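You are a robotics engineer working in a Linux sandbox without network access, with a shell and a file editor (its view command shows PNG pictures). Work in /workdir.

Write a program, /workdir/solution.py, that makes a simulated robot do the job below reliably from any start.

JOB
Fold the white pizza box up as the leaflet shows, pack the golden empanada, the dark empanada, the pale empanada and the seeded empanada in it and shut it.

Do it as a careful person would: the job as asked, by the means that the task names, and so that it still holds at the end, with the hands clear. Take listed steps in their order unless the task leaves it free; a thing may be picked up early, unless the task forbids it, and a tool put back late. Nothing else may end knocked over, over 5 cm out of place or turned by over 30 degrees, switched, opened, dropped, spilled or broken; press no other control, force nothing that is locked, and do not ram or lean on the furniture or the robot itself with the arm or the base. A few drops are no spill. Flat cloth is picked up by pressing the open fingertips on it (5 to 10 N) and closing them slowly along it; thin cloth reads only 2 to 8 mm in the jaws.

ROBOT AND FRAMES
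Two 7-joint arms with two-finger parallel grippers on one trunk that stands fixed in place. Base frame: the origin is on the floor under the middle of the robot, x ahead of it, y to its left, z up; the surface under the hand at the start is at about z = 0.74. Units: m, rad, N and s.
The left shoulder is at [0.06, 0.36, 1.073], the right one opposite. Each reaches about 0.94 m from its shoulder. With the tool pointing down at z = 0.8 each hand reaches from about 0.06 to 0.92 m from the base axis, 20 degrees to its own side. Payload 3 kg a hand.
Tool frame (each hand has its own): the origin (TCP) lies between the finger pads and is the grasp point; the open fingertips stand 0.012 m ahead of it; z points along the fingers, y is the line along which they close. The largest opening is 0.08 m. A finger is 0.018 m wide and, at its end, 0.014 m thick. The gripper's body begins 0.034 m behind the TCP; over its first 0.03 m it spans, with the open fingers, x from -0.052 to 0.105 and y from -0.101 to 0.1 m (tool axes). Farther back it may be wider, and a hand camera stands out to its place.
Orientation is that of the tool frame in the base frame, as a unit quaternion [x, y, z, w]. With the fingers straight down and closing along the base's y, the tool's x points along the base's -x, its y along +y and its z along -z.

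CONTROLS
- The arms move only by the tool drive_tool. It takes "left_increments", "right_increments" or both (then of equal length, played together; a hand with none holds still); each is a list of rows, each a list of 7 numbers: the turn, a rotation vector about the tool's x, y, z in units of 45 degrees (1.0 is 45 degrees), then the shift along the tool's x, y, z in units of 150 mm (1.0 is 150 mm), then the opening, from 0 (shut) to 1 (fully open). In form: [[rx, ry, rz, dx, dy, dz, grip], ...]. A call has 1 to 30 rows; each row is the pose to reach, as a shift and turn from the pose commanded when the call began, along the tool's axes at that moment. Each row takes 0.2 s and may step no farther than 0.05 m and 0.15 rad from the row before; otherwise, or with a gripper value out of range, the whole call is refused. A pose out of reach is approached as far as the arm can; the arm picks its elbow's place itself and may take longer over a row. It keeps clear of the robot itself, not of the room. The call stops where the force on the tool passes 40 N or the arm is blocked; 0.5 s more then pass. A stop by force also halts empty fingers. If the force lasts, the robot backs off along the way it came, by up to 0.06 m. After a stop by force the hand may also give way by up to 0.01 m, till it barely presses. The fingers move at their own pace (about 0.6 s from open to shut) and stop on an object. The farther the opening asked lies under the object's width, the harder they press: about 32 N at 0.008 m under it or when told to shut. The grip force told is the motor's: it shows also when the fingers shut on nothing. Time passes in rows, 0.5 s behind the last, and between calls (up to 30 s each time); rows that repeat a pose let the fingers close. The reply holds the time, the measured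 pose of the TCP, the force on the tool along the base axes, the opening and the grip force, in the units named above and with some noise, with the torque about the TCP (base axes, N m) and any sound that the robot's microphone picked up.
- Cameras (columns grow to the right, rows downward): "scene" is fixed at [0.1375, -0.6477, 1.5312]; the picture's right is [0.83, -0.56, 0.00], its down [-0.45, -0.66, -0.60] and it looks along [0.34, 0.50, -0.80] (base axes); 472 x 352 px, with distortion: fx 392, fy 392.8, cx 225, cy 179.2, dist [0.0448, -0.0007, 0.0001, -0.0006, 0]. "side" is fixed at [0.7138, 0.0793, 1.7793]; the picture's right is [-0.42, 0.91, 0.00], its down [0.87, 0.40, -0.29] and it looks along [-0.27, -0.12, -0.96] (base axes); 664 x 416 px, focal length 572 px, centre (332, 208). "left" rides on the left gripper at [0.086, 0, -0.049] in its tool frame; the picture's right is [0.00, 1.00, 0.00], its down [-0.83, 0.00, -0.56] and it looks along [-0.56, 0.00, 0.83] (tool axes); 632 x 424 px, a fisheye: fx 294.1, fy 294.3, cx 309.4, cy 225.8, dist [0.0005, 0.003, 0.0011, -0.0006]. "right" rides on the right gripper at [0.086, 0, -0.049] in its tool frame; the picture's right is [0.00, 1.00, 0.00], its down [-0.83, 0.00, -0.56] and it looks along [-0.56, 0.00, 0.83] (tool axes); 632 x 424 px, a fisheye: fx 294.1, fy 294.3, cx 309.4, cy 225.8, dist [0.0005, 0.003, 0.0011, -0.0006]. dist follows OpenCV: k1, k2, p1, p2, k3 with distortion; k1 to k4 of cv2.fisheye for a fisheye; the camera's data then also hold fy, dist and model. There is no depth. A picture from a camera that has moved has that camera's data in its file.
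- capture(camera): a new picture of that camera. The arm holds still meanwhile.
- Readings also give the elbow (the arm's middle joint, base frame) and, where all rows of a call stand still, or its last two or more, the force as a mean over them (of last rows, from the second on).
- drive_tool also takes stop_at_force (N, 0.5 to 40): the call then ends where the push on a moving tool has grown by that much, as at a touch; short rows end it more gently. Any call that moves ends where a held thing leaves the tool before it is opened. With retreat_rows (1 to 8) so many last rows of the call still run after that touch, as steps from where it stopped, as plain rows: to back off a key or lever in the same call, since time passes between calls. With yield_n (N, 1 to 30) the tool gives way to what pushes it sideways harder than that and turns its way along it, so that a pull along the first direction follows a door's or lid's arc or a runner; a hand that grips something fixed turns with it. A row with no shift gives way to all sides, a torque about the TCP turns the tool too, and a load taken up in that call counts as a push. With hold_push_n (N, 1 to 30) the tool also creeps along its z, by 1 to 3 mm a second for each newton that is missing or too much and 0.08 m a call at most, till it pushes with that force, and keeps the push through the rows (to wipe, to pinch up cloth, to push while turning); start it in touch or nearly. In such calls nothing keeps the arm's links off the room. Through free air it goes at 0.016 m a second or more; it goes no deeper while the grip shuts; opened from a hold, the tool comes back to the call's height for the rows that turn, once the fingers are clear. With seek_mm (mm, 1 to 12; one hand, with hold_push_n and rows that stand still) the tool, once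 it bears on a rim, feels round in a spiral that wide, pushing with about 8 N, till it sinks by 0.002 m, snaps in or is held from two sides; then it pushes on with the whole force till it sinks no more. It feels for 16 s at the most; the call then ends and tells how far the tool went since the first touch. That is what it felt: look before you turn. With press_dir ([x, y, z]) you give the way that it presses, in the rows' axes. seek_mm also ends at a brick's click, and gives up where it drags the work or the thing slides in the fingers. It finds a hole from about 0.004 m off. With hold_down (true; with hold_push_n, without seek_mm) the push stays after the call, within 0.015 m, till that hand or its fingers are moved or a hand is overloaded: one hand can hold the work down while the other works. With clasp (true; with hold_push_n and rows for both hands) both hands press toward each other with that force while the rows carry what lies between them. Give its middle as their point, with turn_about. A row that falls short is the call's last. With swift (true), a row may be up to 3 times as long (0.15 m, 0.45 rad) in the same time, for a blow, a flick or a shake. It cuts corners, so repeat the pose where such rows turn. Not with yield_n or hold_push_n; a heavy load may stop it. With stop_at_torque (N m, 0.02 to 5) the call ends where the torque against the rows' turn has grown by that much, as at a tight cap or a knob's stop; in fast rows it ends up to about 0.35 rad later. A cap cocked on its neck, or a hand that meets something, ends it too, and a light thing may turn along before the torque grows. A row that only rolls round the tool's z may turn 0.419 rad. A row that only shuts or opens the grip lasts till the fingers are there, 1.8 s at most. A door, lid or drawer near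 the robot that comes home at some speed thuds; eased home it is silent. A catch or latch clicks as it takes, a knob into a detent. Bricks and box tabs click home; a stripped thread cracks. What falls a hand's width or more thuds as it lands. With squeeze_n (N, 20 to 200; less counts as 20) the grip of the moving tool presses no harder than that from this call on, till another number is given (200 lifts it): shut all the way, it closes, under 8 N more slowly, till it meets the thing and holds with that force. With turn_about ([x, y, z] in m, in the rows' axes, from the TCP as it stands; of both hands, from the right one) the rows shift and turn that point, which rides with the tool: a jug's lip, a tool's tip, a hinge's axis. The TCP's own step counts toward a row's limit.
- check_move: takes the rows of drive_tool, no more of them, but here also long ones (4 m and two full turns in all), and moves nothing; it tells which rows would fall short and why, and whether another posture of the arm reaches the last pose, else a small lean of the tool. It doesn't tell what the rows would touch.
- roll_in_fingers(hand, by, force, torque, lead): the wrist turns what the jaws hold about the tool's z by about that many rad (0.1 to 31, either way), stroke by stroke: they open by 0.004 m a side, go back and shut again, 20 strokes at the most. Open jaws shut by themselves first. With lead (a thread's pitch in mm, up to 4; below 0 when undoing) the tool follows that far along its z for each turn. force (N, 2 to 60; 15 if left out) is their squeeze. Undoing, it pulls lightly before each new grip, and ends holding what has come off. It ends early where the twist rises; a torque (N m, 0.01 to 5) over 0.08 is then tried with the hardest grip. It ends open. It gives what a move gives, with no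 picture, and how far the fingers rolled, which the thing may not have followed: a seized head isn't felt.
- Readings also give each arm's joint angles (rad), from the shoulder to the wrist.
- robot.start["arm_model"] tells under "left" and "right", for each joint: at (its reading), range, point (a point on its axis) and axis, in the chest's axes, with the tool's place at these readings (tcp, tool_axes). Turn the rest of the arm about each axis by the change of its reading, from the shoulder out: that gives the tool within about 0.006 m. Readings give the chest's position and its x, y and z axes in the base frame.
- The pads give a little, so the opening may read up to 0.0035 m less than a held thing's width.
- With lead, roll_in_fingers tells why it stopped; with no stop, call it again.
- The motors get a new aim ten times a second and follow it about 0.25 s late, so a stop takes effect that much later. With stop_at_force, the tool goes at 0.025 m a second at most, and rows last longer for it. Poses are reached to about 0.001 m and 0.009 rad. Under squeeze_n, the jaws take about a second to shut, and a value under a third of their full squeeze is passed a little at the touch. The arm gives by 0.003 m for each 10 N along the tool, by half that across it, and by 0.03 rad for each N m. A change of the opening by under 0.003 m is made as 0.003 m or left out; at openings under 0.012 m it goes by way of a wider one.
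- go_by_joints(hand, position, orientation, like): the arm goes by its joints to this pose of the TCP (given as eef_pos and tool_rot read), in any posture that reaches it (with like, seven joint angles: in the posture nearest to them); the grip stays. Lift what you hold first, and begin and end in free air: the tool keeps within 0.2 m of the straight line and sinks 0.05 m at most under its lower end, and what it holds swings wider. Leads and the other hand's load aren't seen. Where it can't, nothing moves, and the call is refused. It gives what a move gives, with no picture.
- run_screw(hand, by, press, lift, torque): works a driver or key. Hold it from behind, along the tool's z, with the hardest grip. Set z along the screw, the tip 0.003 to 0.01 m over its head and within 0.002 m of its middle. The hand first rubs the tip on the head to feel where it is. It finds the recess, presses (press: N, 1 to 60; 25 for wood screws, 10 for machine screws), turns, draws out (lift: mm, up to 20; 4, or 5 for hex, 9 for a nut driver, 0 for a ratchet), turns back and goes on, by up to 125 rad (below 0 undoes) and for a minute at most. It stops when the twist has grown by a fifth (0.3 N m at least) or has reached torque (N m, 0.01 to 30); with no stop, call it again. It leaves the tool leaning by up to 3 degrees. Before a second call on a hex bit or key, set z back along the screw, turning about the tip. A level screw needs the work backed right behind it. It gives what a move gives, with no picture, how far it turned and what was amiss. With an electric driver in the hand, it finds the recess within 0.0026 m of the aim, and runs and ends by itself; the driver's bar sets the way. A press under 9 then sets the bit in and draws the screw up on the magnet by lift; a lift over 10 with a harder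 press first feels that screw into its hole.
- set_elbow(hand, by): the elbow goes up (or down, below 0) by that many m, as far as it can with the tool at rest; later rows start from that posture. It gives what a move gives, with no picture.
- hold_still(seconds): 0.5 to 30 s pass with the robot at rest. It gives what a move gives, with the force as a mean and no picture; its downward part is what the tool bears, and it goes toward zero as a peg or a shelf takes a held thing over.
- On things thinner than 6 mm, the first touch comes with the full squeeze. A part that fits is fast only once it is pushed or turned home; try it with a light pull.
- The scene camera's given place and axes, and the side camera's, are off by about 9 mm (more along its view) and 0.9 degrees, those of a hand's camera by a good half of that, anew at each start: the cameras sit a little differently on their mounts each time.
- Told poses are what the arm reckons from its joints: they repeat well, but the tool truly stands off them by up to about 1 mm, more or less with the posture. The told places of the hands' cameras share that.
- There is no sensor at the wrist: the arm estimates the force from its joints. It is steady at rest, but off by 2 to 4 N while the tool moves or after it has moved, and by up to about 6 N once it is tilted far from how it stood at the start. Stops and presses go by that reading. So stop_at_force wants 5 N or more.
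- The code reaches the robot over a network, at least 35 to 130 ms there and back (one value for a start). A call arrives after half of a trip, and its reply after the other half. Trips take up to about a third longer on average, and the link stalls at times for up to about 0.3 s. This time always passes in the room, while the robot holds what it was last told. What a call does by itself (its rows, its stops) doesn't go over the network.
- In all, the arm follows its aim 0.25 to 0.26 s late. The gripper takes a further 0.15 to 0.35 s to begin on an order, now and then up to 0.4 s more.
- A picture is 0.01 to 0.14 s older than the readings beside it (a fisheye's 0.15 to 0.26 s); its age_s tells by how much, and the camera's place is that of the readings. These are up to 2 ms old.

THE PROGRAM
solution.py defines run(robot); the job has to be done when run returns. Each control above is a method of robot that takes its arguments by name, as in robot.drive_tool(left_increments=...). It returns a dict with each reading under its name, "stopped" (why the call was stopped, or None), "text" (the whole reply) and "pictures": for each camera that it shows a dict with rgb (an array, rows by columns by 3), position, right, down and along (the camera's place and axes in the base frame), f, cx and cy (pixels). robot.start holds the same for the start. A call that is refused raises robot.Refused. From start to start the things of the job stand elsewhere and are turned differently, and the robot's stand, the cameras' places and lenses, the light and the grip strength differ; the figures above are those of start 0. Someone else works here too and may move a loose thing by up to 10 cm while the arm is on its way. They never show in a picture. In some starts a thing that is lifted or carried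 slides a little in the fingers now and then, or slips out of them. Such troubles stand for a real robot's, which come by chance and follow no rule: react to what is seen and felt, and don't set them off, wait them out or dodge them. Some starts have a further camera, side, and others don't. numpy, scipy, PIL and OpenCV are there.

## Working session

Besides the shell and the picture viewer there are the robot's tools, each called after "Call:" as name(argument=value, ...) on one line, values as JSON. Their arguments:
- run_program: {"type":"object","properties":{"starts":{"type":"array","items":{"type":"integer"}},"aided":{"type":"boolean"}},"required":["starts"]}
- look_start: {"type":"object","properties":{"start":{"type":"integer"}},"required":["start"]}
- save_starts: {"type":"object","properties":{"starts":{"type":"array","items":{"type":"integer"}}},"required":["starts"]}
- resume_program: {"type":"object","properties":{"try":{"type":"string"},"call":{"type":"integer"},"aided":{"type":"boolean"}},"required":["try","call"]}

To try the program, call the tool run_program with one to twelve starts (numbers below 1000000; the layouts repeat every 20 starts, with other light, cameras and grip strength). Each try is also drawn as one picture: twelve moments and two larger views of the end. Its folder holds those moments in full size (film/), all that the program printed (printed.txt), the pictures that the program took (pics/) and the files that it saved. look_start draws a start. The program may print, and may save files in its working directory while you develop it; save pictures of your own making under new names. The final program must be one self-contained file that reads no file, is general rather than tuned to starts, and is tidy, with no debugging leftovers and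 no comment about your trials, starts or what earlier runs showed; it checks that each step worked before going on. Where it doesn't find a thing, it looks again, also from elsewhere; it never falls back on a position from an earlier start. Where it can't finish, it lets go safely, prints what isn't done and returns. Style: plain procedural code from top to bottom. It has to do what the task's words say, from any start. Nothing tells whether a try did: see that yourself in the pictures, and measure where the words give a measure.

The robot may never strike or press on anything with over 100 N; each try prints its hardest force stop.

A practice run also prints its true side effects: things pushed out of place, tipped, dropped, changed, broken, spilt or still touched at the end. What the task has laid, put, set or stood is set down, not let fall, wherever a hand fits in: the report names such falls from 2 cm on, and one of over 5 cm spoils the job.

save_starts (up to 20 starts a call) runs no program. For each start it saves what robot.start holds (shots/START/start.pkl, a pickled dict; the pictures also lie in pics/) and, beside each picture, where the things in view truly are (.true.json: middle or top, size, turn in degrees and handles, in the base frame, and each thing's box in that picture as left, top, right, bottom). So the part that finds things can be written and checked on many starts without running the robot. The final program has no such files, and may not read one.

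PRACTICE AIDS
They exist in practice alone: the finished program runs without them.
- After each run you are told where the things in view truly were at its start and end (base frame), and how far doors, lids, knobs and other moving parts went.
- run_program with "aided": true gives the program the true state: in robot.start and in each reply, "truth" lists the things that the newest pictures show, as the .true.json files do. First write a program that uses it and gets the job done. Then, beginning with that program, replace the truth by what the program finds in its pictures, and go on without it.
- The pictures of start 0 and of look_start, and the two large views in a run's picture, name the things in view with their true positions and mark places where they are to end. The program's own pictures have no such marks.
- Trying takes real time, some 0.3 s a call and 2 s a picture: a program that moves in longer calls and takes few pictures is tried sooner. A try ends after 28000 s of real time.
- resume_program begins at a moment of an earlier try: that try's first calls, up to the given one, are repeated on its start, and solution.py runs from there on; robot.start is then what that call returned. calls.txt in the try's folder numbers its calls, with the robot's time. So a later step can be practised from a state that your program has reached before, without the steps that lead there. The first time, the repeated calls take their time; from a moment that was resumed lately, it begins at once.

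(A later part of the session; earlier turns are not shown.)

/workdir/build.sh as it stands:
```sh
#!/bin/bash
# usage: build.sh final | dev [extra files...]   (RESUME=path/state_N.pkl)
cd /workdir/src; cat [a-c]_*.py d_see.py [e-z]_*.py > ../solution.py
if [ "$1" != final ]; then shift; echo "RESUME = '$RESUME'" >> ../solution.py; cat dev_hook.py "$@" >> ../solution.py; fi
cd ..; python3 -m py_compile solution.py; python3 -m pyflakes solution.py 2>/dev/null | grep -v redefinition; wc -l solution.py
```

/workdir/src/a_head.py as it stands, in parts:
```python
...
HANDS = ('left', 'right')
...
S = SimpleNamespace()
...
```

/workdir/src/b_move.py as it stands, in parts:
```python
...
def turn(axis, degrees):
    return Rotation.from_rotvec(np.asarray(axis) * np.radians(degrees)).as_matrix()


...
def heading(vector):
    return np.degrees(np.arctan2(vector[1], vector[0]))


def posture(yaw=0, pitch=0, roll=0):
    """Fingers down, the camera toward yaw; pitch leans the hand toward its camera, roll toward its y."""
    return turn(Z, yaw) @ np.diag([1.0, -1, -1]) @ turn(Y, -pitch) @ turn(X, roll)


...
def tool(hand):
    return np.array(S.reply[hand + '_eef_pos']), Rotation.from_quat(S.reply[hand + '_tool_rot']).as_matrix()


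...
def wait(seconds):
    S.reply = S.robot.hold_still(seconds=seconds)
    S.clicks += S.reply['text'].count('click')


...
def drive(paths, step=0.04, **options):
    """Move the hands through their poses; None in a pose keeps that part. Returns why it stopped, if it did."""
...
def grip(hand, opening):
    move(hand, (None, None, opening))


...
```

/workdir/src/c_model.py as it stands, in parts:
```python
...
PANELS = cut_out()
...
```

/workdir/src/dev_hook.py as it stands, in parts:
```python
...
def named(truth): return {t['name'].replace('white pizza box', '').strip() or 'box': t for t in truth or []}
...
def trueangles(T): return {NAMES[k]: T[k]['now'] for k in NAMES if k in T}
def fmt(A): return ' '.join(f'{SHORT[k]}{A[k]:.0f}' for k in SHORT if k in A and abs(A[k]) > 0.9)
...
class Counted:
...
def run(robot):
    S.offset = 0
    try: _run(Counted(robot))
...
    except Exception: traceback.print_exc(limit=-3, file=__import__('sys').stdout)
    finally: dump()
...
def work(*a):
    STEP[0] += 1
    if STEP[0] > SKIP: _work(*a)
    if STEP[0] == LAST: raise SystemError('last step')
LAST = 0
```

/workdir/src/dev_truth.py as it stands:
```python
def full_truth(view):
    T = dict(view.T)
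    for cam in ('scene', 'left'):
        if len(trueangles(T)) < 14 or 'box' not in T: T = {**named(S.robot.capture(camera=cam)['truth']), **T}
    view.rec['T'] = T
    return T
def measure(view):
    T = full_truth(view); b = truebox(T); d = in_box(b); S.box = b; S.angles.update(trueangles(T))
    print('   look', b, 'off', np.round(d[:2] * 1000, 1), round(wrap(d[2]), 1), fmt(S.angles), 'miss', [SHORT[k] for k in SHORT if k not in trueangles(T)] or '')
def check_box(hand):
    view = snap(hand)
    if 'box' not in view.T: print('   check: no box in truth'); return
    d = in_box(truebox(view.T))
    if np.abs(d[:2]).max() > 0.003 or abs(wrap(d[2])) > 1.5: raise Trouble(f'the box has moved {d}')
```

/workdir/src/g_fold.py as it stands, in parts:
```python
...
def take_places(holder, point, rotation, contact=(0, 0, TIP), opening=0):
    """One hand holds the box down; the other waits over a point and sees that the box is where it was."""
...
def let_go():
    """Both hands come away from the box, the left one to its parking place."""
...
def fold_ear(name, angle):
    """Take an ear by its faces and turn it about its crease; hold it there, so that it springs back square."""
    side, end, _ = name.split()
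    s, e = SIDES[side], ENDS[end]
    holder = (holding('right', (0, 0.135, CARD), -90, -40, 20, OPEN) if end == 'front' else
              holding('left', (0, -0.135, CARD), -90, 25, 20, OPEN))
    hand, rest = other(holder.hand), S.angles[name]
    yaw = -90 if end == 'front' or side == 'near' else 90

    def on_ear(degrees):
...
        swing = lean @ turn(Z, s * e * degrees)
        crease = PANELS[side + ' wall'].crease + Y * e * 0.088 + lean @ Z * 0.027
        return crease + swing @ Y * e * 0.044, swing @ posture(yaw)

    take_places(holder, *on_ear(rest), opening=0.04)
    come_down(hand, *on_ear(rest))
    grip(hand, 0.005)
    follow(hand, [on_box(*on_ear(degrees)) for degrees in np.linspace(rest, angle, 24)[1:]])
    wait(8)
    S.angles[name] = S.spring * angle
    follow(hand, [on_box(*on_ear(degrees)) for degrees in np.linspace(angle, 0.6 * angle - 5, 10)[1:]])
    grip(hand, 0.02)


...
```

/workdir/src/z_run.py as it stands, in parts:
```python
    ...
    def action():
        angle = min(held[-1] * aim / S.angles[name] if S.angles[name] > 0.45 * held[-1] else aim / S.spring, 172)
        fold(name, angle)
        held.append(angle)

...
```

Call:
resume_program(try="048_start18", call=173, aided=true)

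```text
start 18: the program ran to its end; ended at 372 s after 26 calls; force stops 2, the hardest at 40 N; side effects: none; picture: runs/054_start18/film.png
truly, at the start (base frame, m): white pizza box middle [0.542, -0.082, 0.741], turned 177.0 degrees; golden empanada middle [0.73, 0.349, 0.767], turned -169.0 degrees; white pizza box inside top [0.542, -0.084, 0.743], turned 177.0 degrees; dark empanada middle [0.708, 0.426, 0.767], turned -162.0 degrees; pale empanada middle [0.613, 0.318, 0.767], turned -160.0 degrees; seeded empanada middle [0.594, 0.396, 0.767], turned -167.0 degrees; serving board middle [0.661, 0.375, 0.747], turned 105.0 degrees; white pizza box left side middle [0.669, -0.088, 0.741], turned to 0.0 degrees (shut 90.0, open 0.0); white pizza box back wall middle [0.537, -0.199, 0.741], turned to -0.0 degrees (shut 90.0, open 0.0); white pizza box left back ear middle [0.663, -0.205, 0.741], turned to 0.0 degrees (shut 90.0, open 0.0); white pizza box front wall middle [0.548, 0.035, 0.741], turned to -0.0 degrees (shut 90.0, open 0.0); white pizza box left front ear middle [0.675, 0.029, 0.741], turned to -0.0 degrees (shut 90.0, open 0.0); white pizza box wall top middle [0.549, 0.064, 0.741], turned to -0.0 degrees (shut 90.0, open 0.0); white pizza box right side middle [0.415, -0.076, 0.741], turned to 0.0 degrees (shut 90.0, open 0.0); white pizza box right back ear middle [0.41, -0.192, 0.741], turned to 0.0 degrees (shut 90.0, open 0.0); white pizza box inner wall middle [0.551, 0.092, 0.741], turned to -0.0 degrees (shut 90.0, open 0.0)
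truly, at the end (base frame, m): white pizza box middle [0.525, -0.224, 0.742], turned 178.0 degrees; golden empanada middle [0.73, 0.349, 0.767], turned -169.0 degrees; white pizza box inside top [0.525, -0.226, 0.743], turned 178.0 degrees; dark empanada middle [0.708, 0.426, 0.767], turned -162.0 degrees; pale empanada middle [0.613, 0.318, 0.767], turned -160.0 degrees; seeded empanada middle [0.594, 0.396, 0.767], turned -167.0 degrees; white pizza box back wall middle [0.521, -0.342, 0.742], turned to -0.0 degrees (shut 90.0, open 0.0); white pizza box left back ear middle [0.63, -0.344, 0.767], turned to -13.0 degrees (shut 90.0, open 0.0); white pizza box right back ear middle [0.408, -0.336, 0.766], turned to -18.6 degrees (shut 90.0, open 0.0); white pizza box lid middle [0.517, -0.453, 0.741], turned to 0.0 degrees (shut 90.0, open 0.0); white pizza box left side middle [0.628, -0.228, 0.767], turned to 86.5 degrees (shut 90.0, open 0.0); white pizza box left lid wing middle [0.634, -0.461, 0.742], turned to 0.0 degrees (shut 90.0, open 0.0); white pizza box right lid wing middle [0.4, -0.453, 0.742], turned to 0.1 degrees (shut 90.0, open 0.0); white pizza box right side middle [0.42, -0.221, 0.767], turned to 83.8 degrees (shut 90.0, open 0.0); white pizza box lid flap middle [0.513, -0.561, 0.742], turned to 0.0 degrees (shut 90.0, open 0.0); white pizza box right front ear middle [0.452, -0.13, 0.77], turned to 83.2 degrees (shut 90.0, open 0.0)
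truly, parts that move: white pizza box left side turns from 90 (shut) to 0 (open) degrees: 0 at the start, 0 to 146.8 on the way, 86.5 at the end; white pizza box back wall turns from 90 (shut) to 0 (open) degrees: -0 at the start, -0.1 to 0.1 on the way, -0 at the end; white pizza box left back ear turns from 90 (shut) to 0 (open) degrees: 0 at the start, -27.9 to 0 on the way, -13 at the end; white pizza box front wall turns from 90 (shut) to 0 (open) degrees: -0 at the start, -0 to -0 on the way, 0 at the end; white pizza box left front ear turns from 90 (shut) to 0 (open) degrees: -0 at the start, -27.9 to -0 on the way, -13 at the end; white pizza box wall top turns from 90 (shut) to 0 (open) degrees: -0 at the start, -0 to 0.1 on the way, 0.1 at the end; white pizza box right side turns from 90 (shut) to 0 (open) degrees: 0 at the start, 0 to 149.4 on the way, 83.8 at the end; white pizza box right back ear turns from 90 (shut) to 0 (open) degrees: 0 at the start, -38.9 to 0 on the way, -18.6 at the end
]f[0 0 0]w0 R[0. 128.1 80.2]f[1 -1 1]w80
  176 nW88 nF-19 nB-19 b[0 0]-0 L[102.7 -132.7 74.1]f[0 -1 0]w40 R[0.3 127.9 80.5]f[2 -2 -1]w80
  177 nW88 nF-19 nB-19 b[0 0]-0 L[102.6 -132.6 74.5]f[0 -1 0]w40 R[0.4 128. 13.3]f[2 0 2]w80
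  178 nW88 nF-19 nB-19 b[0 0]-0 L[103. -132.6 74.8]f[0 -1 0]w40 R[0.1 127.6 8.7]f[6 -1 18]w80
  179 nW88 nF-19 nB-19 b[0 0]-0 L[103.2 -132.7 74.8]f[0 -1 0]w40 R[0.1 127.6 8.6]f[8 -1 24]w80
  180 nW88 nF-19 nB-19 b[0 0]-0 L[103.1 -132.7 74.9]f[0 -1 0]w40 R[0.1 127.6 8.6]f[8 -2 25]w80
  182 nW88 nF-19 nB-19 b[0 0]-0 L[103.4 -132.8 28.6]f[0 -1 2]w40 R[0.1 127.6 8.6]f[8 -2 25]w80
  183 nW88 nF-2 nB-19 b[0 0]0 L[103.2 -132.7 28.2]f[0 -1 0]w4 R[0.1 127.6 8.6]f[8 -2 25]w80
  184 nW88 nF18 nB-19 b[0 0]0 L[88.1 -129.8 29. ]f[1 0 0]w4 R[0.1 127.6 8.6]f[8 -1 25]w80
  185 nW88 nF36 nB-19 b[0 0]0 L[76.1 -123.7 29.6]f[2 -2 1]w4 R[0.1 127.7 8.6]f[8 -2 25]w80
  186 nW88 nF56 nB-19 b[0 0]0 L[65.6 -113. 29.9]f[1 -1 1]w4 R[0.1 127.7 8.6]f[8 -2 25]w80
  187 nW87 nF75 nB-19 b[0 0]0 L[60.2 -99.5 29.8]f[0 -3 0]w4 R[0.1 127.7 8.6]f[8 -1 25]w80
  188 nW87 nF94 nB-19 b[0 0]0 L[59.1 -84.8 29.8]f[1 -1 0]w4 R[0.1 127.7 8.6]f[8 -2 25]w80
  189 nW85 nF113 nB-19 b[0 0]0 L[62. -70.7 30. ]f[0 -1 0]w4 R[0. 127.7 8.6]f[8 -2 25]w80
  190 nW83 nF132 nB-19 b[0 0]0 L[72. -58.4 29.5]f[-1 -1 0]w4 R[0. 127.7 8.6]f[8 -1 25]w80
  191 nW83 nF144 nB-19 b[0 0]0 L[78.8 -52.4 29.4]f[-1 0 0]w5 R[0. 127.7 8.6]f[8 -2 24]w80
  192 nW82 nF144 nB-19 b[-1  0]-0 L[78.8 -52.4 29.3]f[-1 0 0]w5 R[0. 127.7 8.6]f[8 -2 25]w80
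  193 nW84 nF124 nB-19 b[-1  0]-0 L[67.4 -63.4 29.4]f[1 -1 0]w4 R[0. 127.7 8.6]f[8 -1 24]w80
  194 nW84 nF102 nB-19 b[-1  0]-0 L[60.6 -78.8 29.9]f[0 0 0]w4 R[0. 127.7 8.6]f[8 -1 24]w80
  195 nW84 nF84 nB-19 b[-1  0]-0 L[59. -94.2 30. ]f[0 -1 0]w4 R[0. 127.7 8.6]f[8 -2 25]w80
  196 nW84 nF83 nB-19 b[-1  0]-0 L[59.6 -94.3 30.2]f[0 -1 0]w20 R[0. 127.7 8.6]f[8 -2 25]w80
nW84 fW86 nF83 nB-19 fB-13
Traceback (most recent call last):
  File "solution.py", line 1100, in run
    crease(f'{side} {end} ear', side + ' ears', fold_ear, 78, 83 if end == 'front' else 85)
    ~~~~~~^^^^^^^^^^^^^^^^^^^^^^^^^^^^^^^^^^^^^^^^^^^^^^^^^^^^^^^^^^^^^^^^^^^^^^^^^^^^^^^^^
  File "solution.py", line 1087, in crease
    work(stage, action, lambda: S.angles[name] >= least)
    ~~~~^^^^^^^^^^^^^^^^^^^^^^^^^^^^^^^^^^^^^^^^^^^^^^^^
  File "solution.py", line 1183, in work
    if STEP[0] == LAST: raise SystemError('last step')
                        ^^^^^^^^^^^^^^^^^^^^^^^^^^^^^^
SystemError: last step
```

```bash
cd /workdir
python3 - <<'E'
p='/workdir/src/g_fold.py'; s=open(p).read()
old=s[s.index("    lean = turn(Y, s * (90 - S.angles[side + ' wall']))"):s.index("    take_places(holder, *on_ear(rest), opening=0.04)")]
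new='''    yaw = -90 if end == 'front' or side == 'near' else 90

    def on_ear(degrees):
        """The pads on the ear. As it turns they lean its wall inward, which the turning would else drag out."""
        lean = turn(Y, s * (90 - np.interp(degrees, (rest + 10, 90, 140), (S.angles[side + ' wall'], 92, 97))))
        swing = lean @ turn(Z, s * e * degrees)
        crease = PANELS[side + ' wall'].crease + Y * e * 0.088 + lean @ Z * 0.027
        return crease + swing @ Y * e * 0.044, swing @ posture(yaw)

'''
s=s.replace(old,new); open(p,'w').write(s)
E
cat > src/dev_x.py <<'E'
def look():
    S.robot.capture(camera='right')
def follow(hand, poses):
    for i in range(0, len(poses), 4): drive({hand: poses[i:i + 4]})
TRACE = ('follow',); ONLY = 'nW nF nB'.split()
SKIP = 2; LAST = 4
_w2 = _work
def _work(stage, action, done):
    action(); let_go(); A = trueangles(named(S.reply['truth'])); S.angles.update(A); print(fmt(A))
E
sed -i "s/except Exception: traceback/except SystemError: pass\n    except Exception: traceback/" src/dev_hook.py
RESUME=/workdir/runs/048_start18/state_173.pkl ./build.sh dev dev_truth.py dev_x.py
```

```text
1209 solution.py
```

Call:
resume_program(try="048_start18", call=173, aided=true)

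```text
start 18: the program ran to its end; ended at 418 s after 47 calls; force stops 0; side effects: none; picture: runs/055_start18/film.png
truly, at the start (base frame, m): white pizza box middle [0.542, -0.082, 0.741], turned 177.0 degrees; golden empanada middle [0.73, 0.349, 0.767], turned -169.0 degrees; white pizza box inside top [0.542, -0.084, 0.743], turned 177.0 degrees; dark empanada middle [0.708, 0.426, 0.767], turned -162.0 degrees; pale empanada middle [0.613, 0.318, 0.767], turned -160.0 degrees; seeded empanada middle [0.594, 0.396, 0.767], turned -167.0 degrees; serving board middle [0.661, 0.375, 0.747], turned 105.0 degrees; white pizza box left side middle [0.669, -0.088, 0.741], turned to 0.0 degrees (shut 90.0, open 0.0); white pizza box back wall middle [0.537, -0.199, 0.741], turned to -0.0 degrees (shut 90.0, open 0.0); white pizza box left back ear middle [0.663, -0.205, 0.741], turned to 0.0 degrees (shut 90.0, open 0.0); white pizza box front wall middle [0.548, 0.035, 0.741], turned to -0.0 degrees (shut 90.0, open 0.0); white pizza box left front ear middle [0.675, 0.029, 0.741], turned to -0.0 degrees (shut 90.0, open 0.0); white pizza box wall top middle [0.549, 0.064, 0.741], turned to -0.0 degrees (shut 90.0, open 0.0); white pizza box right side middle [0.415, -0.076, 0.741], turned to 0.0 degrees (shut 90.0, open 0.0); white pizza box right back ear middle [0.41, -0.192, 0.741], turned to 0.0 degrees (shut 90.0, open 0.0); white pizza box inner wall middle [0.551, 0.092, 0.741], turned to -0.0 degrees (shut 90.0, open 0.0)
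truly, at the end (base frame, m): white pizza box middle [0.526, -0.225, 0.742], turned 178.0 degrees; golden empanada middle [0.73, 0.349, 0.767], turned -169.0 degrees; white pizza box inside top [0.526, -0.227, 0.743], turned 178.0 degrees; dark empanada middle [0.708, 0.426, 0.767], turned -162.0 degrees; pale empanada middle [0.613, 0.318, 0.767], turned -160.0 degrees; seeded empanada middle [0.594, 0.396, 0.767], turned -167.0 degrees; white pizza box right back ear middle [0.449, -0.312, 0.769], turned to 87.2 degrees (shut 90.0, open 0.0); white pizza box right side middle [0.423, -0.222, 0.767], turned to 86.8 degrees (shut 90.0, open 0.0); white pizza box back wall middle [0.523, -0.342, 0.742], turned to -0.0 degrees (shut 90.0, open 0.0); white pizza box left back ear middle [0.632, -0.344, 0.767], turned to -12.9 degrees (shut 90.0, open 0.0); white pizza box lid middle [0.519, -0.454, 0.741], turned to 0.0 degrees (shut 90.0, open 0.0); white pizza box right lid wing middle [0.402, -0.454, 0.742], turned to 0.1 degrees (shut 90.0, open 0.0); white pizza box right front ear middle [0.455, -0.131, 0.769], turned to 84.3 degrees (shut 90.0, open 0.0); white pizza box left side middle [0.629, -0.228, 0.767], turned to 86.5 degrees (shut 90.0, open 0.0); white pizza box front wall middle [0.53, -0.108, 0.742], turned to -0.0 degrees (shut 90.0, open 0.0); white pizza box left lid wing middle [0.636, -0.461, 0.742], turned to 0.0 degrees (shut 90.0, open 0.0)
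truly, parts that move: white pizza box left side turns from 90 (shut) to 0 (open) degrees: 0 at the start, 0 to 86.5 on the way, 86.5 at the end; white pizza box back wall turns from 90 (shut) to 0 (open) degrees: -0 at the start, -0.3 to -0 on the way, -0 at the end; white pizza box left back ear turns from 90 (shut) to 0 (open) degrees: 0 at the start, -13 to 0 on the way, -12.9 at the end; white pizza box front wall turns from 90 (shut) to 0 (open) degrees: -0 at the start, -0 to 0.1 on the way, -0 at the end; white pizza box left front ear turns from 90 (shut) to 0 (open) degrees: -0 at the start, -13 to -0 on the way, -12.9 at the end; white pizza box wall top turns from 90 (shut) to 0 (open) degrees: -0 at the start, -0 to 0.8 on the way, 0.8 at the end; white pizza box right side turns from 90 (shut) to 0 (open) degrees: 0 at the start, 0 to 90.3 on the way, 86.8 at the end; white pizza box right back ear turns from 90 (shut) to 0 (open) degrees: 0 at the start, -18.6 to 148.1 on the way, 87.2 at the end
[174] fold_ear near front ear 146.903
  184 nW88 nF24 nB-19 b[0 0]0 L[83.9 -128.4 28.9]f[2 -1 0]w4 R[0.1 127.8 8.6]f[7 -3 25]w80
  185 nW90 nF49 nB-19 b[0 0]0 L[67.5 -116.9 28.2]f[1 -1 0]w4 R[0.1 127.8 8.6]f[7 -3 24]w80
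  186 nW90 nF76 nB-19 b[0 0]0 L[59.1 -98.9 27.6]f[1 -2 1]w4 R[0.1 127.8 8.6]f[7 -3 25]w80
  187 nW89 nF101 nB-19 b[0 0]0 L[57.1 -79.5 26. ]f[1 -3 0]w4 R[0. 127.8 8.6]f[7 -3 25]w80
  188 nW89 nF125 nB-19 b[0 0]0 L[65. -61.7 24.7]f[-1 -1 0]w5 R[0. 127.8 8.6]f[7 -3 24]w80
  189 nW89 nF144 nB-19 b[-1 -1]-0 L[74.7 -52.2 24.7]f[1 0 0]w6 R[-0.4 127.4 8.6]f[6 -3 24]w80
  191 nW88 nF118 nB-19 b[-1 -1]-0 L[61.6 -67.5 24.7]f[1 0 0]w5 R[-0.4 127.1 8.6]f[5 -3 23]w80
  192 nW86 nF90 nB-19 b[-1 -1]-0 L[57.7 -88.6 26.9]f[1 0 0]w5 R[-0.4 127.1 8.6]f[6 -3 23]w80
  193 nW86 nF84 nB-19 b[-1 -1]-0 L[58. -93.7 27.4]f[-1 -1 0]w5 R[-0.4 127.1 8.6]f[5 -3 24]w80
nW86 fW86 nF84 nB-19 fB-13
[197] fold_ear near back ear 150.442
  207 nW86 nF84 nB9 b[-1  0]-0 L[-0.5 -127.3 6.4]f[5 -5 18]w80 R[95.2 130.8 28.8]f[2 -1 -2]w6
  208 nW89 nF84 nB38 b[-1  0]-0 L[-0.6 -127.3 6.4]f[5 -4 18]w80 R[73.6 121.5 29.2]f[0 2 1]w6
  209 nW90 nF84 nB67 b[-1  0]-0 L[-0.6 -127.3 6.4]f[4 -4 18]w80 R[60.2 103.3 27.7]f[1 1 0]w6
  210 nW90 nF84 nB97 b[-1  0]-0 L[-0.6 -127.3 6.4]f[4 -4 18]w80 R[57.3 80.6 26.5]f[0 2 0]w6
  211 nW88 nF84 nB125 b[-1  0]-0 L[-0.6 -127.2 6.4]f[5 -4 18]w80 R[64.1 60.6 25.3]f[-1 0 1]w6
  212 nW87 nF84 nB148 b[-3  1]-0 L[-1.3 -126.2 6.3]f[3 -3 18]w80 R[77.2 49.7 25.4]f[-2 -1 0]w6
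  214 nW88 nF84 nB121 b[-3  1]-0 L[-1.4 -126.2 6.3]f[3 -3 18]w80 R[61.2 64.8 25. ]f[-2 0 0]w5
  215 nW87 nF84 nB93 b[-3  1]-0 L[-1.4 -126.2 6.3]f[3 -3 19]w80 R[56.5 85.8 26.4]f[-1 -2 0]w5
  216 nW87 nF84 nB87 b[-3  1]-0 L[-1.4 -126.2 6.3]f[3 -3 18]w80 R[57.1 91.2 26.8]f[-1 1 1]w5
nW87 fW86 nF84 nB87 fB-13
```

```bash
cd /workdir; ./build.sh dev dev_truth.py
```

```text
1200 solution.py
```

Call:
run_program(starts=[18,1], aided=true)

```text
start 18: the program ran to its end; ended at 712 s after 377 calls; force stops 2, the hardest at 44 N; side effects: none; picture: runs/056_start18/film.png
truly, at the start (base frame, m): white pizza box middle [0.542, -0.082, 0.741], turned 177.0 degrees; golden empanada middle [0.73, 0.349, 0.767], turned -169.0 degrees; white pizza box inside top [0.542, -0.084, 0.743], turned 177.0 degrees; dark empanada middle [0.708, 0.426, 0.767], turned -162.0 degrees; pale empanada middle [0.613, 0.318, 0.767], turned -160.0 degrees; seeded empanada middle [0.594, 0.396, 0.767], turned -167.0 degrees; serving board middle [0.661, 0.375, 0.747], turned 105.0 degrees; white pizza box left side middle [0.669, -0.088, 0.741], turned to 0.0 degrees (shut 90.0, open 0.0); white pizza box back wall middle [0.537, -0.199, 0.741], turned to -0.0 degrees (shut 90.0, open 0.0); white pizza box left back ear middle [0.663, -0.205, 0.741], turned to 0.0 degrees (shut 90.0, open 0.0); white pizza box front wall middle [0.548, 0.035, 0.741], turned to -0.0 degrees (shut 90.0, open 0.0); white pizza box left front ear middle [0.675, 0.029, 0.741], turned to -0.0 degrees (shut 90.0, open 0.0); white pizza box wall top middle [0.549, 0.064, 0.741], turned to -0.0 degrees (shut 90.0, open 0.0); white pizza box right side middle [0.415, -0.076, 0.741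], turned to 0.0 degrees (shut 90.0, open 0.0); white pizza box right back ear middle [0.41, -0.192, 0.741], turned to 0.0 degrees (shut 90.0, open 0.0); white pizza box inner wall middle [0.551, 0.092, 0.741], turned to -0.0 degrees (shut 90.0, open 0.0)
truly, at the end (base frame, m): white pizza box middle [0.521, -0.235, 0.742], turned -179.0 degrees; golden empanada middle [0.73, 0.349, 0.767], turned -169.0 degrees; white pizza box inside top [0.521, -0.237, 0.743], turned -179.0 degrees; dark empanada middle [0.708, 0.426, 0.767], turned -162.0 degrees; pale empanada middle [0.613, 0.318, 0.767], turned -160.0 degrees; seeded empanada middle [0.594, 0.396, 0.767], turned -167.0 degrees; white pizza box left back ear middle [0.597, -0.324, 0.768], turned to 87.2 degrees (shut 90.0, open 0.0); white pizza box left side middle [0.623, -0.233, 0.767], turned to 87.4 degrees (shut 90.0, open 0.0); white pizza box right back ear middle [0.448, -0.327, 0.768], turned to 87.2 degrees (shut 90.0, open 0.0); white pizza box inner wall middle [0.519, -0.13, 0.793], turned to 57.6 degrees (shut 90.0, open 0.0); white pizza box back wall middle [0.523, -0.353, 0.742], turned to 0.0 degrees (shut 90.0, open 0.0); white pizza box left front ear middle [0.592, -0.143, 0.768], turned to 84.5 degrees (shut 90.0, open 0.0); white pizza box right side middle [0.418, -0.238, 0.767], turned to 87.5 degrees (shut 90.0, open 0.0); white pizza box wall top middle [0.518, -0.107, 0.78], turned to 54.9 degrees (shut 90.0, open 0.0); white pizza box front wall middle [0.518, -0.125, 0.759], turned to 42.9 degrees (shut 90.0, open 0.0); white pizza box right front ear middle [0.445, -0.146, 0.768], turned to 84.8 degrees (shut 90.0, open 0.0)
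truly, parts that move: white pizza box left side turns from 90 (shut) to 0 (open) degrees: 0 at the start, 0 to 146.8 on the way, 87.4 at the end; white pizza box back wall turns from 90 (shut) to 0 (open) degrees: -0 at the start, -0.9 to 0.2 on the way, 0 at the end; white pizza box left back ear turns from 90 (shut) to 0 (open) degrees: 0 at the start, -27.9 to 148.2 on the way, 87.2 at the end; white pizza box front wall turns from 90 (shut) to 0 (open) degrees: -0 at the start, -0 to 90.6 on the way, 42.9 at the end; white pizza box left front ear turns from 90 (shut) to 0 (open) degrees: -0 at the start, -27.9 to 143.4 on the way, 84.5 at the end; white pizza box wall top turns from 90 (shut) to 0 (open) degrees: -0 at the start, -0.2 to 98 on the way, 54.9 at the end; white pizza box right side turns from 90 (shut) to 0 (open) degrees: 0 at the start, 0 to 147 on the way, 87.5 at the end; white pizza box right back ear turns from 90 (shut) to 0 (open) degrees: 0 at the start, -28.5 to 148.3 on the way, 87.2 at the end
 nW87 fW87 fF-13 nB-13 fB-13 miss ['I', 'Fl', 'nG', 'nF']
[106] slide [  0.52  -0.23 182.  ]
   look [  0.521  -0.23  181.791] off [-0.6  0.4] -0.2 nW86 fW87 fF-13 nB-13 fB-13 miss ['I', 'Fl', 'nG', 'nF']
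[121] fold_ear near front ear 146.903
   look [  0.521  -0.23  181.48 ] off [-0.8  0. ] -0.3 nW86 fW87 nF84 fF-13 nB-13 fB-13 miss ['T', 'I', 'Fl', 'nG']
[142] fold_ear near back ear 150.442
   look [  0.522  -0.231 181.776] off [-0.8  0.8] 0.3 nW86 fW87 nF84 fF-13 nB87 fB-13 miss ['T', 'I', 'Fl', 'nG']
[164] fold_ear far front ear 146.903
   look [  0.521  -0.23  182.227] off [ 1.6 -1. ] 0.5 nW86 fW85 nF84 fF84 nB87 fB-13 miss ['T', 'I', 'Fl', 'nG']
[185] fold_ear far back ear 150.442
   look [  0.519  -0.231 181.636] off [1.2 1. ] -0.6 nW86 fW85 nF84 fF84 nB87 fB87 miss ['T', 'I', 'Fl', 'nG']
[207] fold_front
   look [  0.52   -0.232 181.632] off [-0.2  0.8] -0.0 nW88 fW88 F90 T70 I108 nF90 fF90 nB87 fB87 miss ['Lid', 'Fl', 'nG', 'fG']
[273] fold_front
   look [  0.52   -0.233 181.34 ] off [-0.2  1.4] -0.3 nW88 fW87 F52 T52 I64 nF85 fF85 nB87 fB87 miss ['Lid', 'Fl', 'nG', 'fG']
[311] fold_front
   !331 stopped in row 2 (left hand): the force on the tool passed its limit at 43 N (the readings are from after the stop) ['work', 'g', 'fold_front']
the left hand was stopped: stopped in row 2 (left hand): the force on the tool passed its limit at 43 N (the readings are from after the stop); the commanded pose is now the measured one
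   look [  0.52   -0.234 181.34 ] off [-0.4  1. ] 0.0 nW88 fW87 F46 T55 I58 nF85 fF84 nB87 fB87 miss ['Lid', 'Fl', 'nG', 'fG']
[344] fold_front
   !364 stopped in row 2 (left hand): the force on the tool passed its limit at 44 N (the readings are from after the stop) ['work', 'g', 'fold_front']
the left hand was stopped: stopped in row 2 (left hand): the force on the tool passed its limit at 44 N (the readings are from after the stop); the commanded pose is now the measured one
   look [  0.521  -0.235 181.184] off [-0.6  0.8] -0.2 nW88 fW87 F43 T55 I58 nF85 fF84 nB87 fB87 miss ['Lid', 'Fl', 'nG', 'fG']
Traceback (most recent call last):
  File "solution.py", line 1102, in run
    work('front', fold_front, lambda: S.clicks >= 2)
    ~~~~^^^^^^^^^^^^^^^^^^^^^^^^^^^^^^^^^^^^^^^^^^^^
  File "solution.py", line 1184, in work
    if STEP[0] > SKIP: _work(*a)
                       ~~~~~^^^^
  File "solution.py", line 1077, in work
    raise Trouble(f'the step "{stage}" does not work')
<run_path>.Trouble: the step "front" does not work

start 1: the program ran to its end; ended at 1072 s after 591 calls; force stops 0; side effects: baked empanada broken; picture: runs/056_start1/film.png
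truly, at the start (base frame, m): white pizza box middle [0.455, -0.273, 0.741], turned 171.0 degrees; golden empanada middle [0.431, 0.119, 0.767], turned 117.0 degrees; white pizza box inside top [0.455, -0.275, 0.743], turned 171.0 degrees; dark empanada middle [0.499, 0.161, 0.767], turned 124.0 degrees; pale empanada middle [0.37, 0.224, 0.767], turned 126.0 degrees; seeded empanada middle [0.439, 0.263, 0.767], turned 119.0 degrees; white pizza box left side middle [0.581, -0.292, 0.741], turned to 0.0 degrees (shut 90.0, open 0.0); white pizza box left front ear middle [0.598, -0.176, 0.741], turned to -0.0 degrees (shut 90.0, open 0.0); leaflet middle [0.791, -0.179, 0.873], turned -92.0 degrees; white pizza box left back ear middle [0.563, -0.408, 0.741], turned to 0.0 degrees (shut 90.0, open 0.0); white pizza box front wall middle [0.473, -0.157, 0.741], turned to -0.0 degrees (shut 90.0, open 0.0); white pizza box wall top middle [0.477, -0.129, 0.741], turned to -0.0 degrees (shut 90.0, open 0.0); white pizza box inner wall middle [0.481, -0.101, 0.741], turned to -0.0 degrees (shut 90.0, open 0.0); white pizza box back wall middle [0.438, -0.389, 0.741], turned to -0.0 degrees (shut 90.0, open 0.0); serving board middle [0.438, 0.192, 0.747], turned 31.0 degrees; white pizza box right side middle [0.33, -0.254, 0.741], turned to 0.0 degrees (shut 90.0, open 0.0)
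truly, at the end (base frame, m): white pizza box middle [0.502, -0.085, 0.741], turned -176.0 degrees; golden empanada middle [0.545, -0.119, 0.756], turned -176.0 degrees; white pizza box inside top [0.502, -0.087, 0.743], turned -176.0 degrees; dark empanada middle [0.499, 0.161, 0.767], turned 124.0 degrees; pale empanada middle [0.37, 0.224, 0.767], turned 126.0 degrees; seeded empanada middle [0.439, 0.263, 0.767], turned 119.0 degrees; serving board middle [0.438, 0.192, 0.747], turned 31.0 degrees; white pizza box wall top middle [0.496, 0.003, 0.793], turned to 81.7 degrees (shut 90.0, open 0.0)
truly, parts that move: white pizza box left side turns from 90 (shut) to 0 (open) degrees: 0 at the start, 0 to 148.8 on the way, 89.6 at the end; white pizza box left front ear turns from 90 (shut) to 0 (open) degrees: -0 at the start, -36.6 to 142.5 on the way, 89.6 at the end; white pizza box left back ear turns from 90 (shut) to 0 (open) degrees: 0 at the start, -36.5 to 147.9 on the way, 89.4 at the end; white pizza box front wall turns from 90 (shut) to 0 (open) degrees: -0 at the start, -0 to 90.6 on the way, 89.5 at the end; white pizza box wall top turns from 90 (shut) to 0 (open) degrees: -0 at the start, -0 to 98.3 on the way, 81.7 at the end; white pizza box inner wall turns from 90 (shut) to 0 (open) degrees: -0 at the start, -0 to 108.6 on the way, 97.4 at the end; white pizza box back wall turns from 90 (shut) to 0 (open) degrees: -0 at the start, -0.6 to 90.5 on the way, 87.4 at the end; white pizza box right side turns from 90 (shut) to 0 (open) degrees: 0 at the start, 0 to 147.6 on the way, 89.5 at the end
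[343] slide [  0.54  -0.08 154.  ]
   look [  0.539  -0.08  154.168] off [1.  0.3] 0.2 nW89 fW90 F90 T81 I98 nF90 fF90 nB87 fB87 miss ['Lid', 'Fl', 'nG', 'fG', 'nF']
[358] fold_up near wing 159.292
   look [  0.539  -0.08  154.362] off [-0.4 -0.2] 0.2 nW89 fW90 F90 T81 I98 nG90 nF90 fF90 nB87 fB87 miss ['Lid', 'Fl', 'nG', 'fG', 'nF']
[382] fold_up far wing 159.292
   look [  0.541  -0.083 154.096] off [-2.5  1.9] -0.3 nW89 fW90 F90 T81 I98 nG90 fG90 nF90 fF90 nB87 fB87 miss ['Lid', 'Fl', 'nG', 'fG', 'nF']
[410] slide [  0.5   -0.08 184.  ]
   look [  0.499  -0.079 184.153] off [ 0.6 -0.6] 0.2 nW89 fW90 F90 T81 I98 nG90 fG90 nF90 fF90 nB87 fB87 miss ['Lid', 'Fl', 'nG', 'fG', 'nF']
[425] fold_up flap 138.053
   look [  0.501  -0.082 184.175] off [-1.2  2.9] 0.0 nW89 fW90 F90 T81 I98 Fl78 nG90 fG90 nF90 fF90 nB87 fB87 miss ['Lid', 'Fl', 'nG', 'fG', 'nF']
[452] lift_lid
   look [  0.501  -0.082 184.   ] off [-0.  -0.3] -0.2 nW89 fW90 F90 T81 I98 Bk22 Lid-2 Fl78 nG90 fG90 nF90 fF90 nB87 fB88 miss ['nW', 'F', 'Fl', 'nG', 'nF']
[474] raise_back
   look [  0.501  -0.082 184.   ] off [-0.7 -0.3] 0.0 nW89 fW90 F90 T82 I98 Bk34 Fl84 nG93 fG90 nF90 fF90 nB87 fB88 miss ['nW', 'F', 'I', 'nF']
   look [  0.501  -0.082 184.153] off [0.1 0. ] 0.2 nW89 fW90 F90 T82 I98 Bk34 Fl84 nG93 fG90 nF90 fF90 nB87 fB88 miss ['Lid', 'Fl', 'nG', 'nB']
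[505] pick [  0.43    0.119 116.   ]
[528] put [-0.042  0.036  0.   ] 0.0
   look [  0.501  -0.082 184.153] off [0. 0.] 0.0 nW89 fW90 F90 T82 I98 Bk34 Fl84 nG93 fG90 nF90 fF90 nB87 fB85 miss ['Lid', 'Fl', 'nG', 'nB']
[543] pick [  0.166   0.349 172.   ]
   !544 left hand OOR: row 11 (row 11: the arm would meet the robot's body; short by 0.028 m and 0.035 rad) ['view_from', 'fly', 'reach']
   !546 left hand OOR: row 1 (row 1: the arm would meet the robot's body; short by 0.039 m and 0.017 rad) ['view_from', 'fly', 'reach']
   !548 left hand OOR: row 1 (row 1: the arm would meet the robot's body; short by 0.039 m and 0.017 rad) ['view_from', 'fly', 'reach']
the left hand does not reach its place
   look [  0.501  -0.082 184.153] off [0. 0.] 0.0 nW89 fW90 F90 T82 I98 Bk34 Fl84 nG93 fG90 nF90 fF90 nB87 fB85 miss ['Lid', 'Fl', 'nG', 'nB']
   look [  0.501  -0.082 184.   ] off [-0.1 -0. ] -0.2 nW89 fW90 F90 T82 I98 Bk34 Fl84 nG93 fG90 nF90 fF90 nB87 fB85 miss ['nW', 'F', 'I', 'nF']
[562] shut_lid
   look [  0.502  -0.086 184.   ] off [-0.1  4. ] 0.0 nW89 fW90 F90 T82 I97 Bk87 Lid90 Fl89 nG93 fG90 nF90 fF90 nB89 fB89 miss ['nW', 'F', 'nG', 'nF']
```

```bash
cd /workdir
head -32 runs/056_start1/printed.txt | cut -c1-200; head -8 runs/056_start18/printed.txt | cut -c1-200; sed -n 503,541p runs/056_start1/calls.txt | tr '\n' ';'; ls runs/056_start1/*.pkl | tr '\n' ' '
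```

```text
survey [  0.455  -0.272 171.328] leaflet [ 0.696 -0.174 -2.   ] board [ 0.438  0.192 30.   ] edge 0.224
   true [  0.455  -0.273 171.359]
   look [  0.455  -0.273 171.359] off [-0.7  1.4] 0.0  miss ['I', 'Fl', 'nG', 'nF']
[32] slide [  0.45  -0.2  150.  ]
   look [  0.452  -0.206 153.365] off [-4.7  4.5] 3.4  miss ['I', 'Fl', 'nG', 'nF']
[51] fold_up near wall 155.752
   look [  0.453  -0.207 153.435] off [-1.3 -0. ] 0.1 nW6 miss ['I', 'Fl', 'nG', 'nF']
[75] fold_up near wall 155.752
   look [  0.453  -0.207 153.631] off [-0.4 -0. ] 0.2 nW87 nB-14 miss ['I', 'Fl', 'nG', 'nF']
[100] slide [  0.45  -0.2  150.  ]
   look [  0.45   -0.199 149.924] off [ 0.4 -0.7] -0.1 nW87 nB-14 miss ['I', 'Fl', 'nG', 'nF']
[115] fold_up far wall 155.752
   look [  0.452  -0.202 150.058] off [-2.9  1.1] 0.1 nW87 nB-14 miss ['I', 'Fl', 'nG', 'nF']
[141] fold_up far wall 155.752
   look [  0.453  -0.204 150.058] off [-2.3  1.9] -0.0 nW87 fW88 fF-17 nB-14 fB-17 miss ['I', 'Fl', 'nG', 'nF']
[169] slide [  0.51  -0.23 180.  ]
   look [  0.509  -0.23  180.296] off [ 0.6 -0.4] 0.3 nW87 fW88 fF-17 nB-14 fB-17 miss ['T', 'I', 'Fl', 'nG', 'nF']
[184] fold_ear near front ear 146.903
   !196 stopped in row 4 (left hand): the held thing left the tool ['action', 'g', 'fold_ear', 'follow']
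   look [  0.51   -0.23  180.265] off [-0.2  0. ] -0.0 nW87 fW88 nF84 fF-17 nB-14 fB-17 miss ['F', 'T', 'I', 'Fl', 'nG']
[208] fold_ear near back ear 150.442
   look [  0.51   -0.229 179.951] off [-0.6 -0.5] -0.3 nW87 fW88 nF84 fF-17 nB87 fB-17 miss ['F', 'T', 'I', 'Fl', 'nG']
[230] fold_ear far front ear 146.903
   !242 stopped in row 3 (left hand): the held thing left the tool ['action', 'g', 'fold_ear', 'follow']
   look [  0.51   -0.229 180.314] off [-0.1 -0.5] 0.4 nW87 fW87 nF84 fF84 nB87 fB-17 miss ['F', 'T', 'I', 'Fl', 'nG']
[254] fold_ear far back ear 150.442
   look [  0.51   -0.229 180.313] off [0.  0.2] -0.0 nW87 fW86 nF84 fF84 nB87 fB87 miss ['F', 'T', 'I', 'Fl', 'nG']
[275] slide [  0.495  -0.3   178.   ]
   look [  0.495  -0.3   178.228] off [-0.2 -0. ] 0.2 nW86 fW86 nF84 fF84 nB87 fB87 miss ['T', 'I', 'Fl', 'nG']
[290] fold_front
   !327 heard: click, click ['work', 'g', 'fold_front']
   look [  0.496  -0.302 177.778] off [-0.5  2. ] -0.5 nW89 fW90 F90 T81 I98 nF90 fF90 nB87 fB87 miss ['Lid', 'Fl', 'nG', 'fG']
survey [  0.542  -0.081 177.25 ] leaflet [ 0.86 -0.05  0.  ] board [  0.654   0.368 105.   ] edge 0.372
   true [  0.542  -0.082 177.202]
   look [  0.542  -0.082 177.182] off [-0.9  0.4] -0.1  miss ['I', 'Fl', 'nG', 'nF']
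[33] slide [  0.52  -0.2  152.  ]
   look [  0.525  -0.193 155.165] off [-1.4 -8.4] 3.2  miss ['I', 'Fl', 'nG', 'nF']
[52] fold_up near wall 155.752
   look [  0.526  -0.194 155.557] off [-0.8  0.3] 0.4 nW87 nB-13 miss ['I', 'Fl', 'nG', 'nF']
[80] fold_up far wall 155.752
503 940.1 s drive_tool;504 941.1 s hold_still;505 941.1 s capture;506 946.3 s drive_tool;507 947.3 s hold_still;508 947.4 s capture;509 949.3 s drive_tool;510 950.4 s hold_still;511 950.4 s capture;512 951.3 s drive_tool;513 953.1 s drive_tool;514 954.2 s drive_tool;515 955.4 s hold_still;516 956.1 s drive_tool;517 957.2 s drive_tool;518 958.4 s hold_still;519 959.5 s drive_tool;520 960.5 s drive_tool;521 961.6 s hold_still;522 962.8 s drive_tool;523 963.9 s drive_tool;524 965.1 s hold_still;525 966.2 s drive_tool;526 967.4 s drive_tool;527 968.5 s hold_still;528 969.5 s drive_tool;529 972.8 s drive_tool;530 975.4 s drive_tool;531 978.6 s drive_tool;532 979.7 s drive_tool;533 980.8 s drive_tool;534 982.4 s drive_tool;535 984.1 s drive_tool;536 985.2 s hold_still;537 985.2 s capture;538 985.3 s capture;539 985.3 s capture;540 986.3 s drive_tool;541 988.9 s drive_tool;runs/056_start1/data.pkl runs/056_start1/state_100.pkl runs/056_start1/state_115.pkl runs/056_start1/state_141.pkl runs/056_start1/state_169.pkl runs/056_start1/state_184.pkl runs/056_start1/state_208.pkl runs/056_start1/state_230.pkl runs/056_start1/state_254.pkl runs/056_start1/state_275.pkl runs/056_start1/state_290.pkl runs/056_start1/state_32.pkl runs/056_start1/state_343.pkl runs/056_start1/state_358.pkl runs/056_start1/state_382.pkl runs/056_start1/state_410.pkl runs/056_start1/state_425.pkl runs/056_start1/state_452.pkl runs/056_start1/state_474.pkl runs/056_start1/state_495.pkl runs/056_start1/state_51.pkl runs/056_start1/state_562.pkl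 runs/056_start1/state_590.pkl runs/056_start1/state_75.pkl 
```

View /workdir/runs/056_start1/film.png

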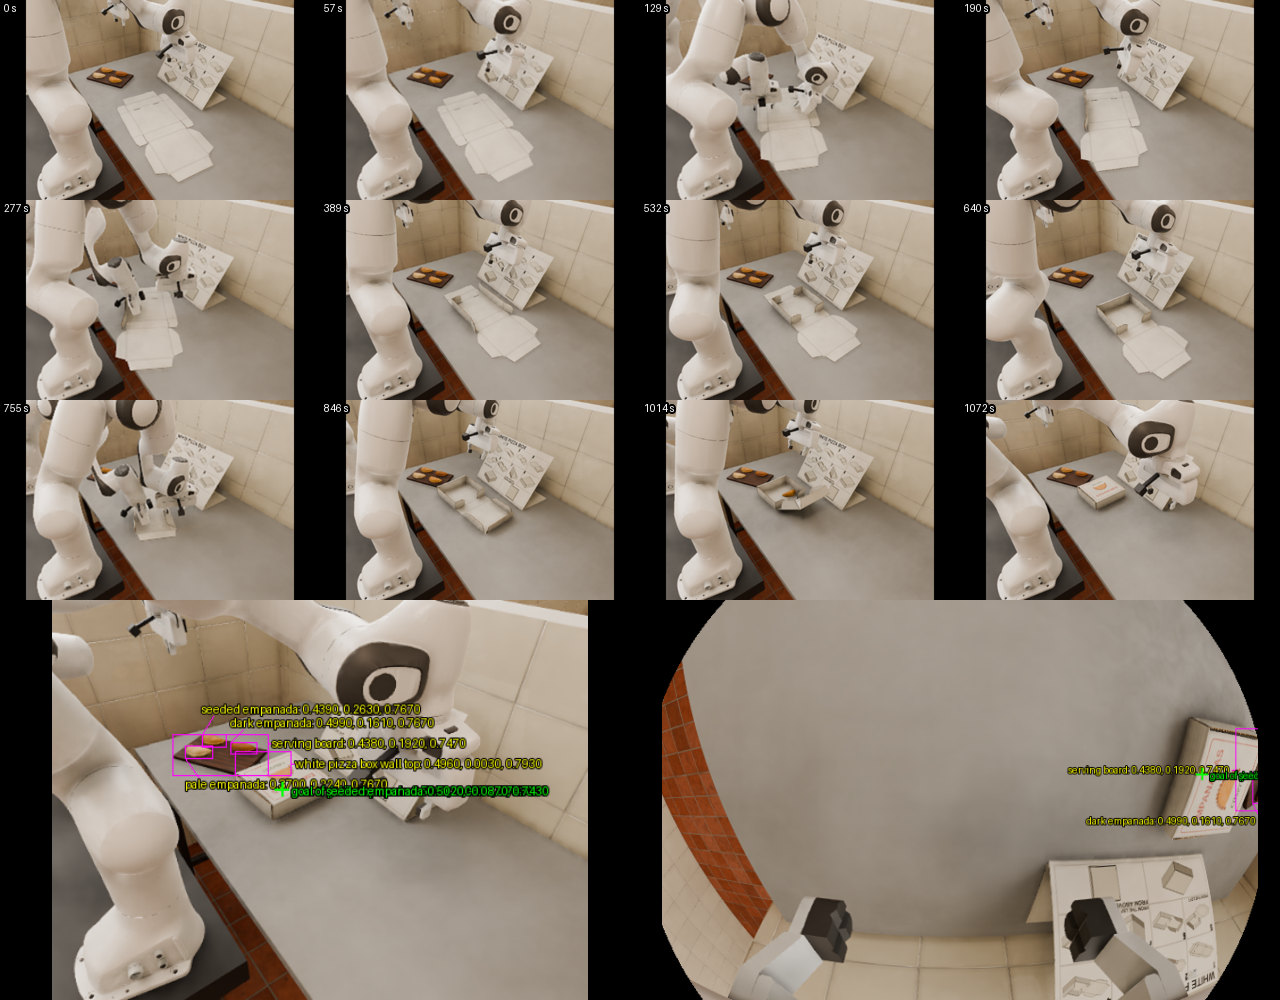

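```bash
cd /workdir; cat > src/dev_x.py <<'E'
def run(robot):
    S.robot = Counted(robot); S.reply = robot.start; S.offset = 513; S.clicks = 0
    S.aim = {h: (*tool(h), 0.066) for h in HANDS}
    T = named(robot.capture(camera='left')['truth']); e = T['golden empanada']; print(e, tool('left')[0], heading(tool('left')[1][:, 0]))
    for opening in (0.052, 0.049, 0.046, 0.056, 0.0455, 0.056, 0.0445, 0.056, 0.0435, 0.056, 0.047):
        grip('left', opening); a = S.reply; out = [(round(a['left_width'] * 1000, 1), a['left_grasp_force'])]
        for k in range(2 if opening < 0.05 else 0):
            wait(0.6); out.append((round(S.reply['left_width'] * 1000, 1), S.reply['left_grasp_force']))
        print(opening, out)
E
./build.sh dev dev_truth.py dev_x.py
```

```text
1209 solution.py
```

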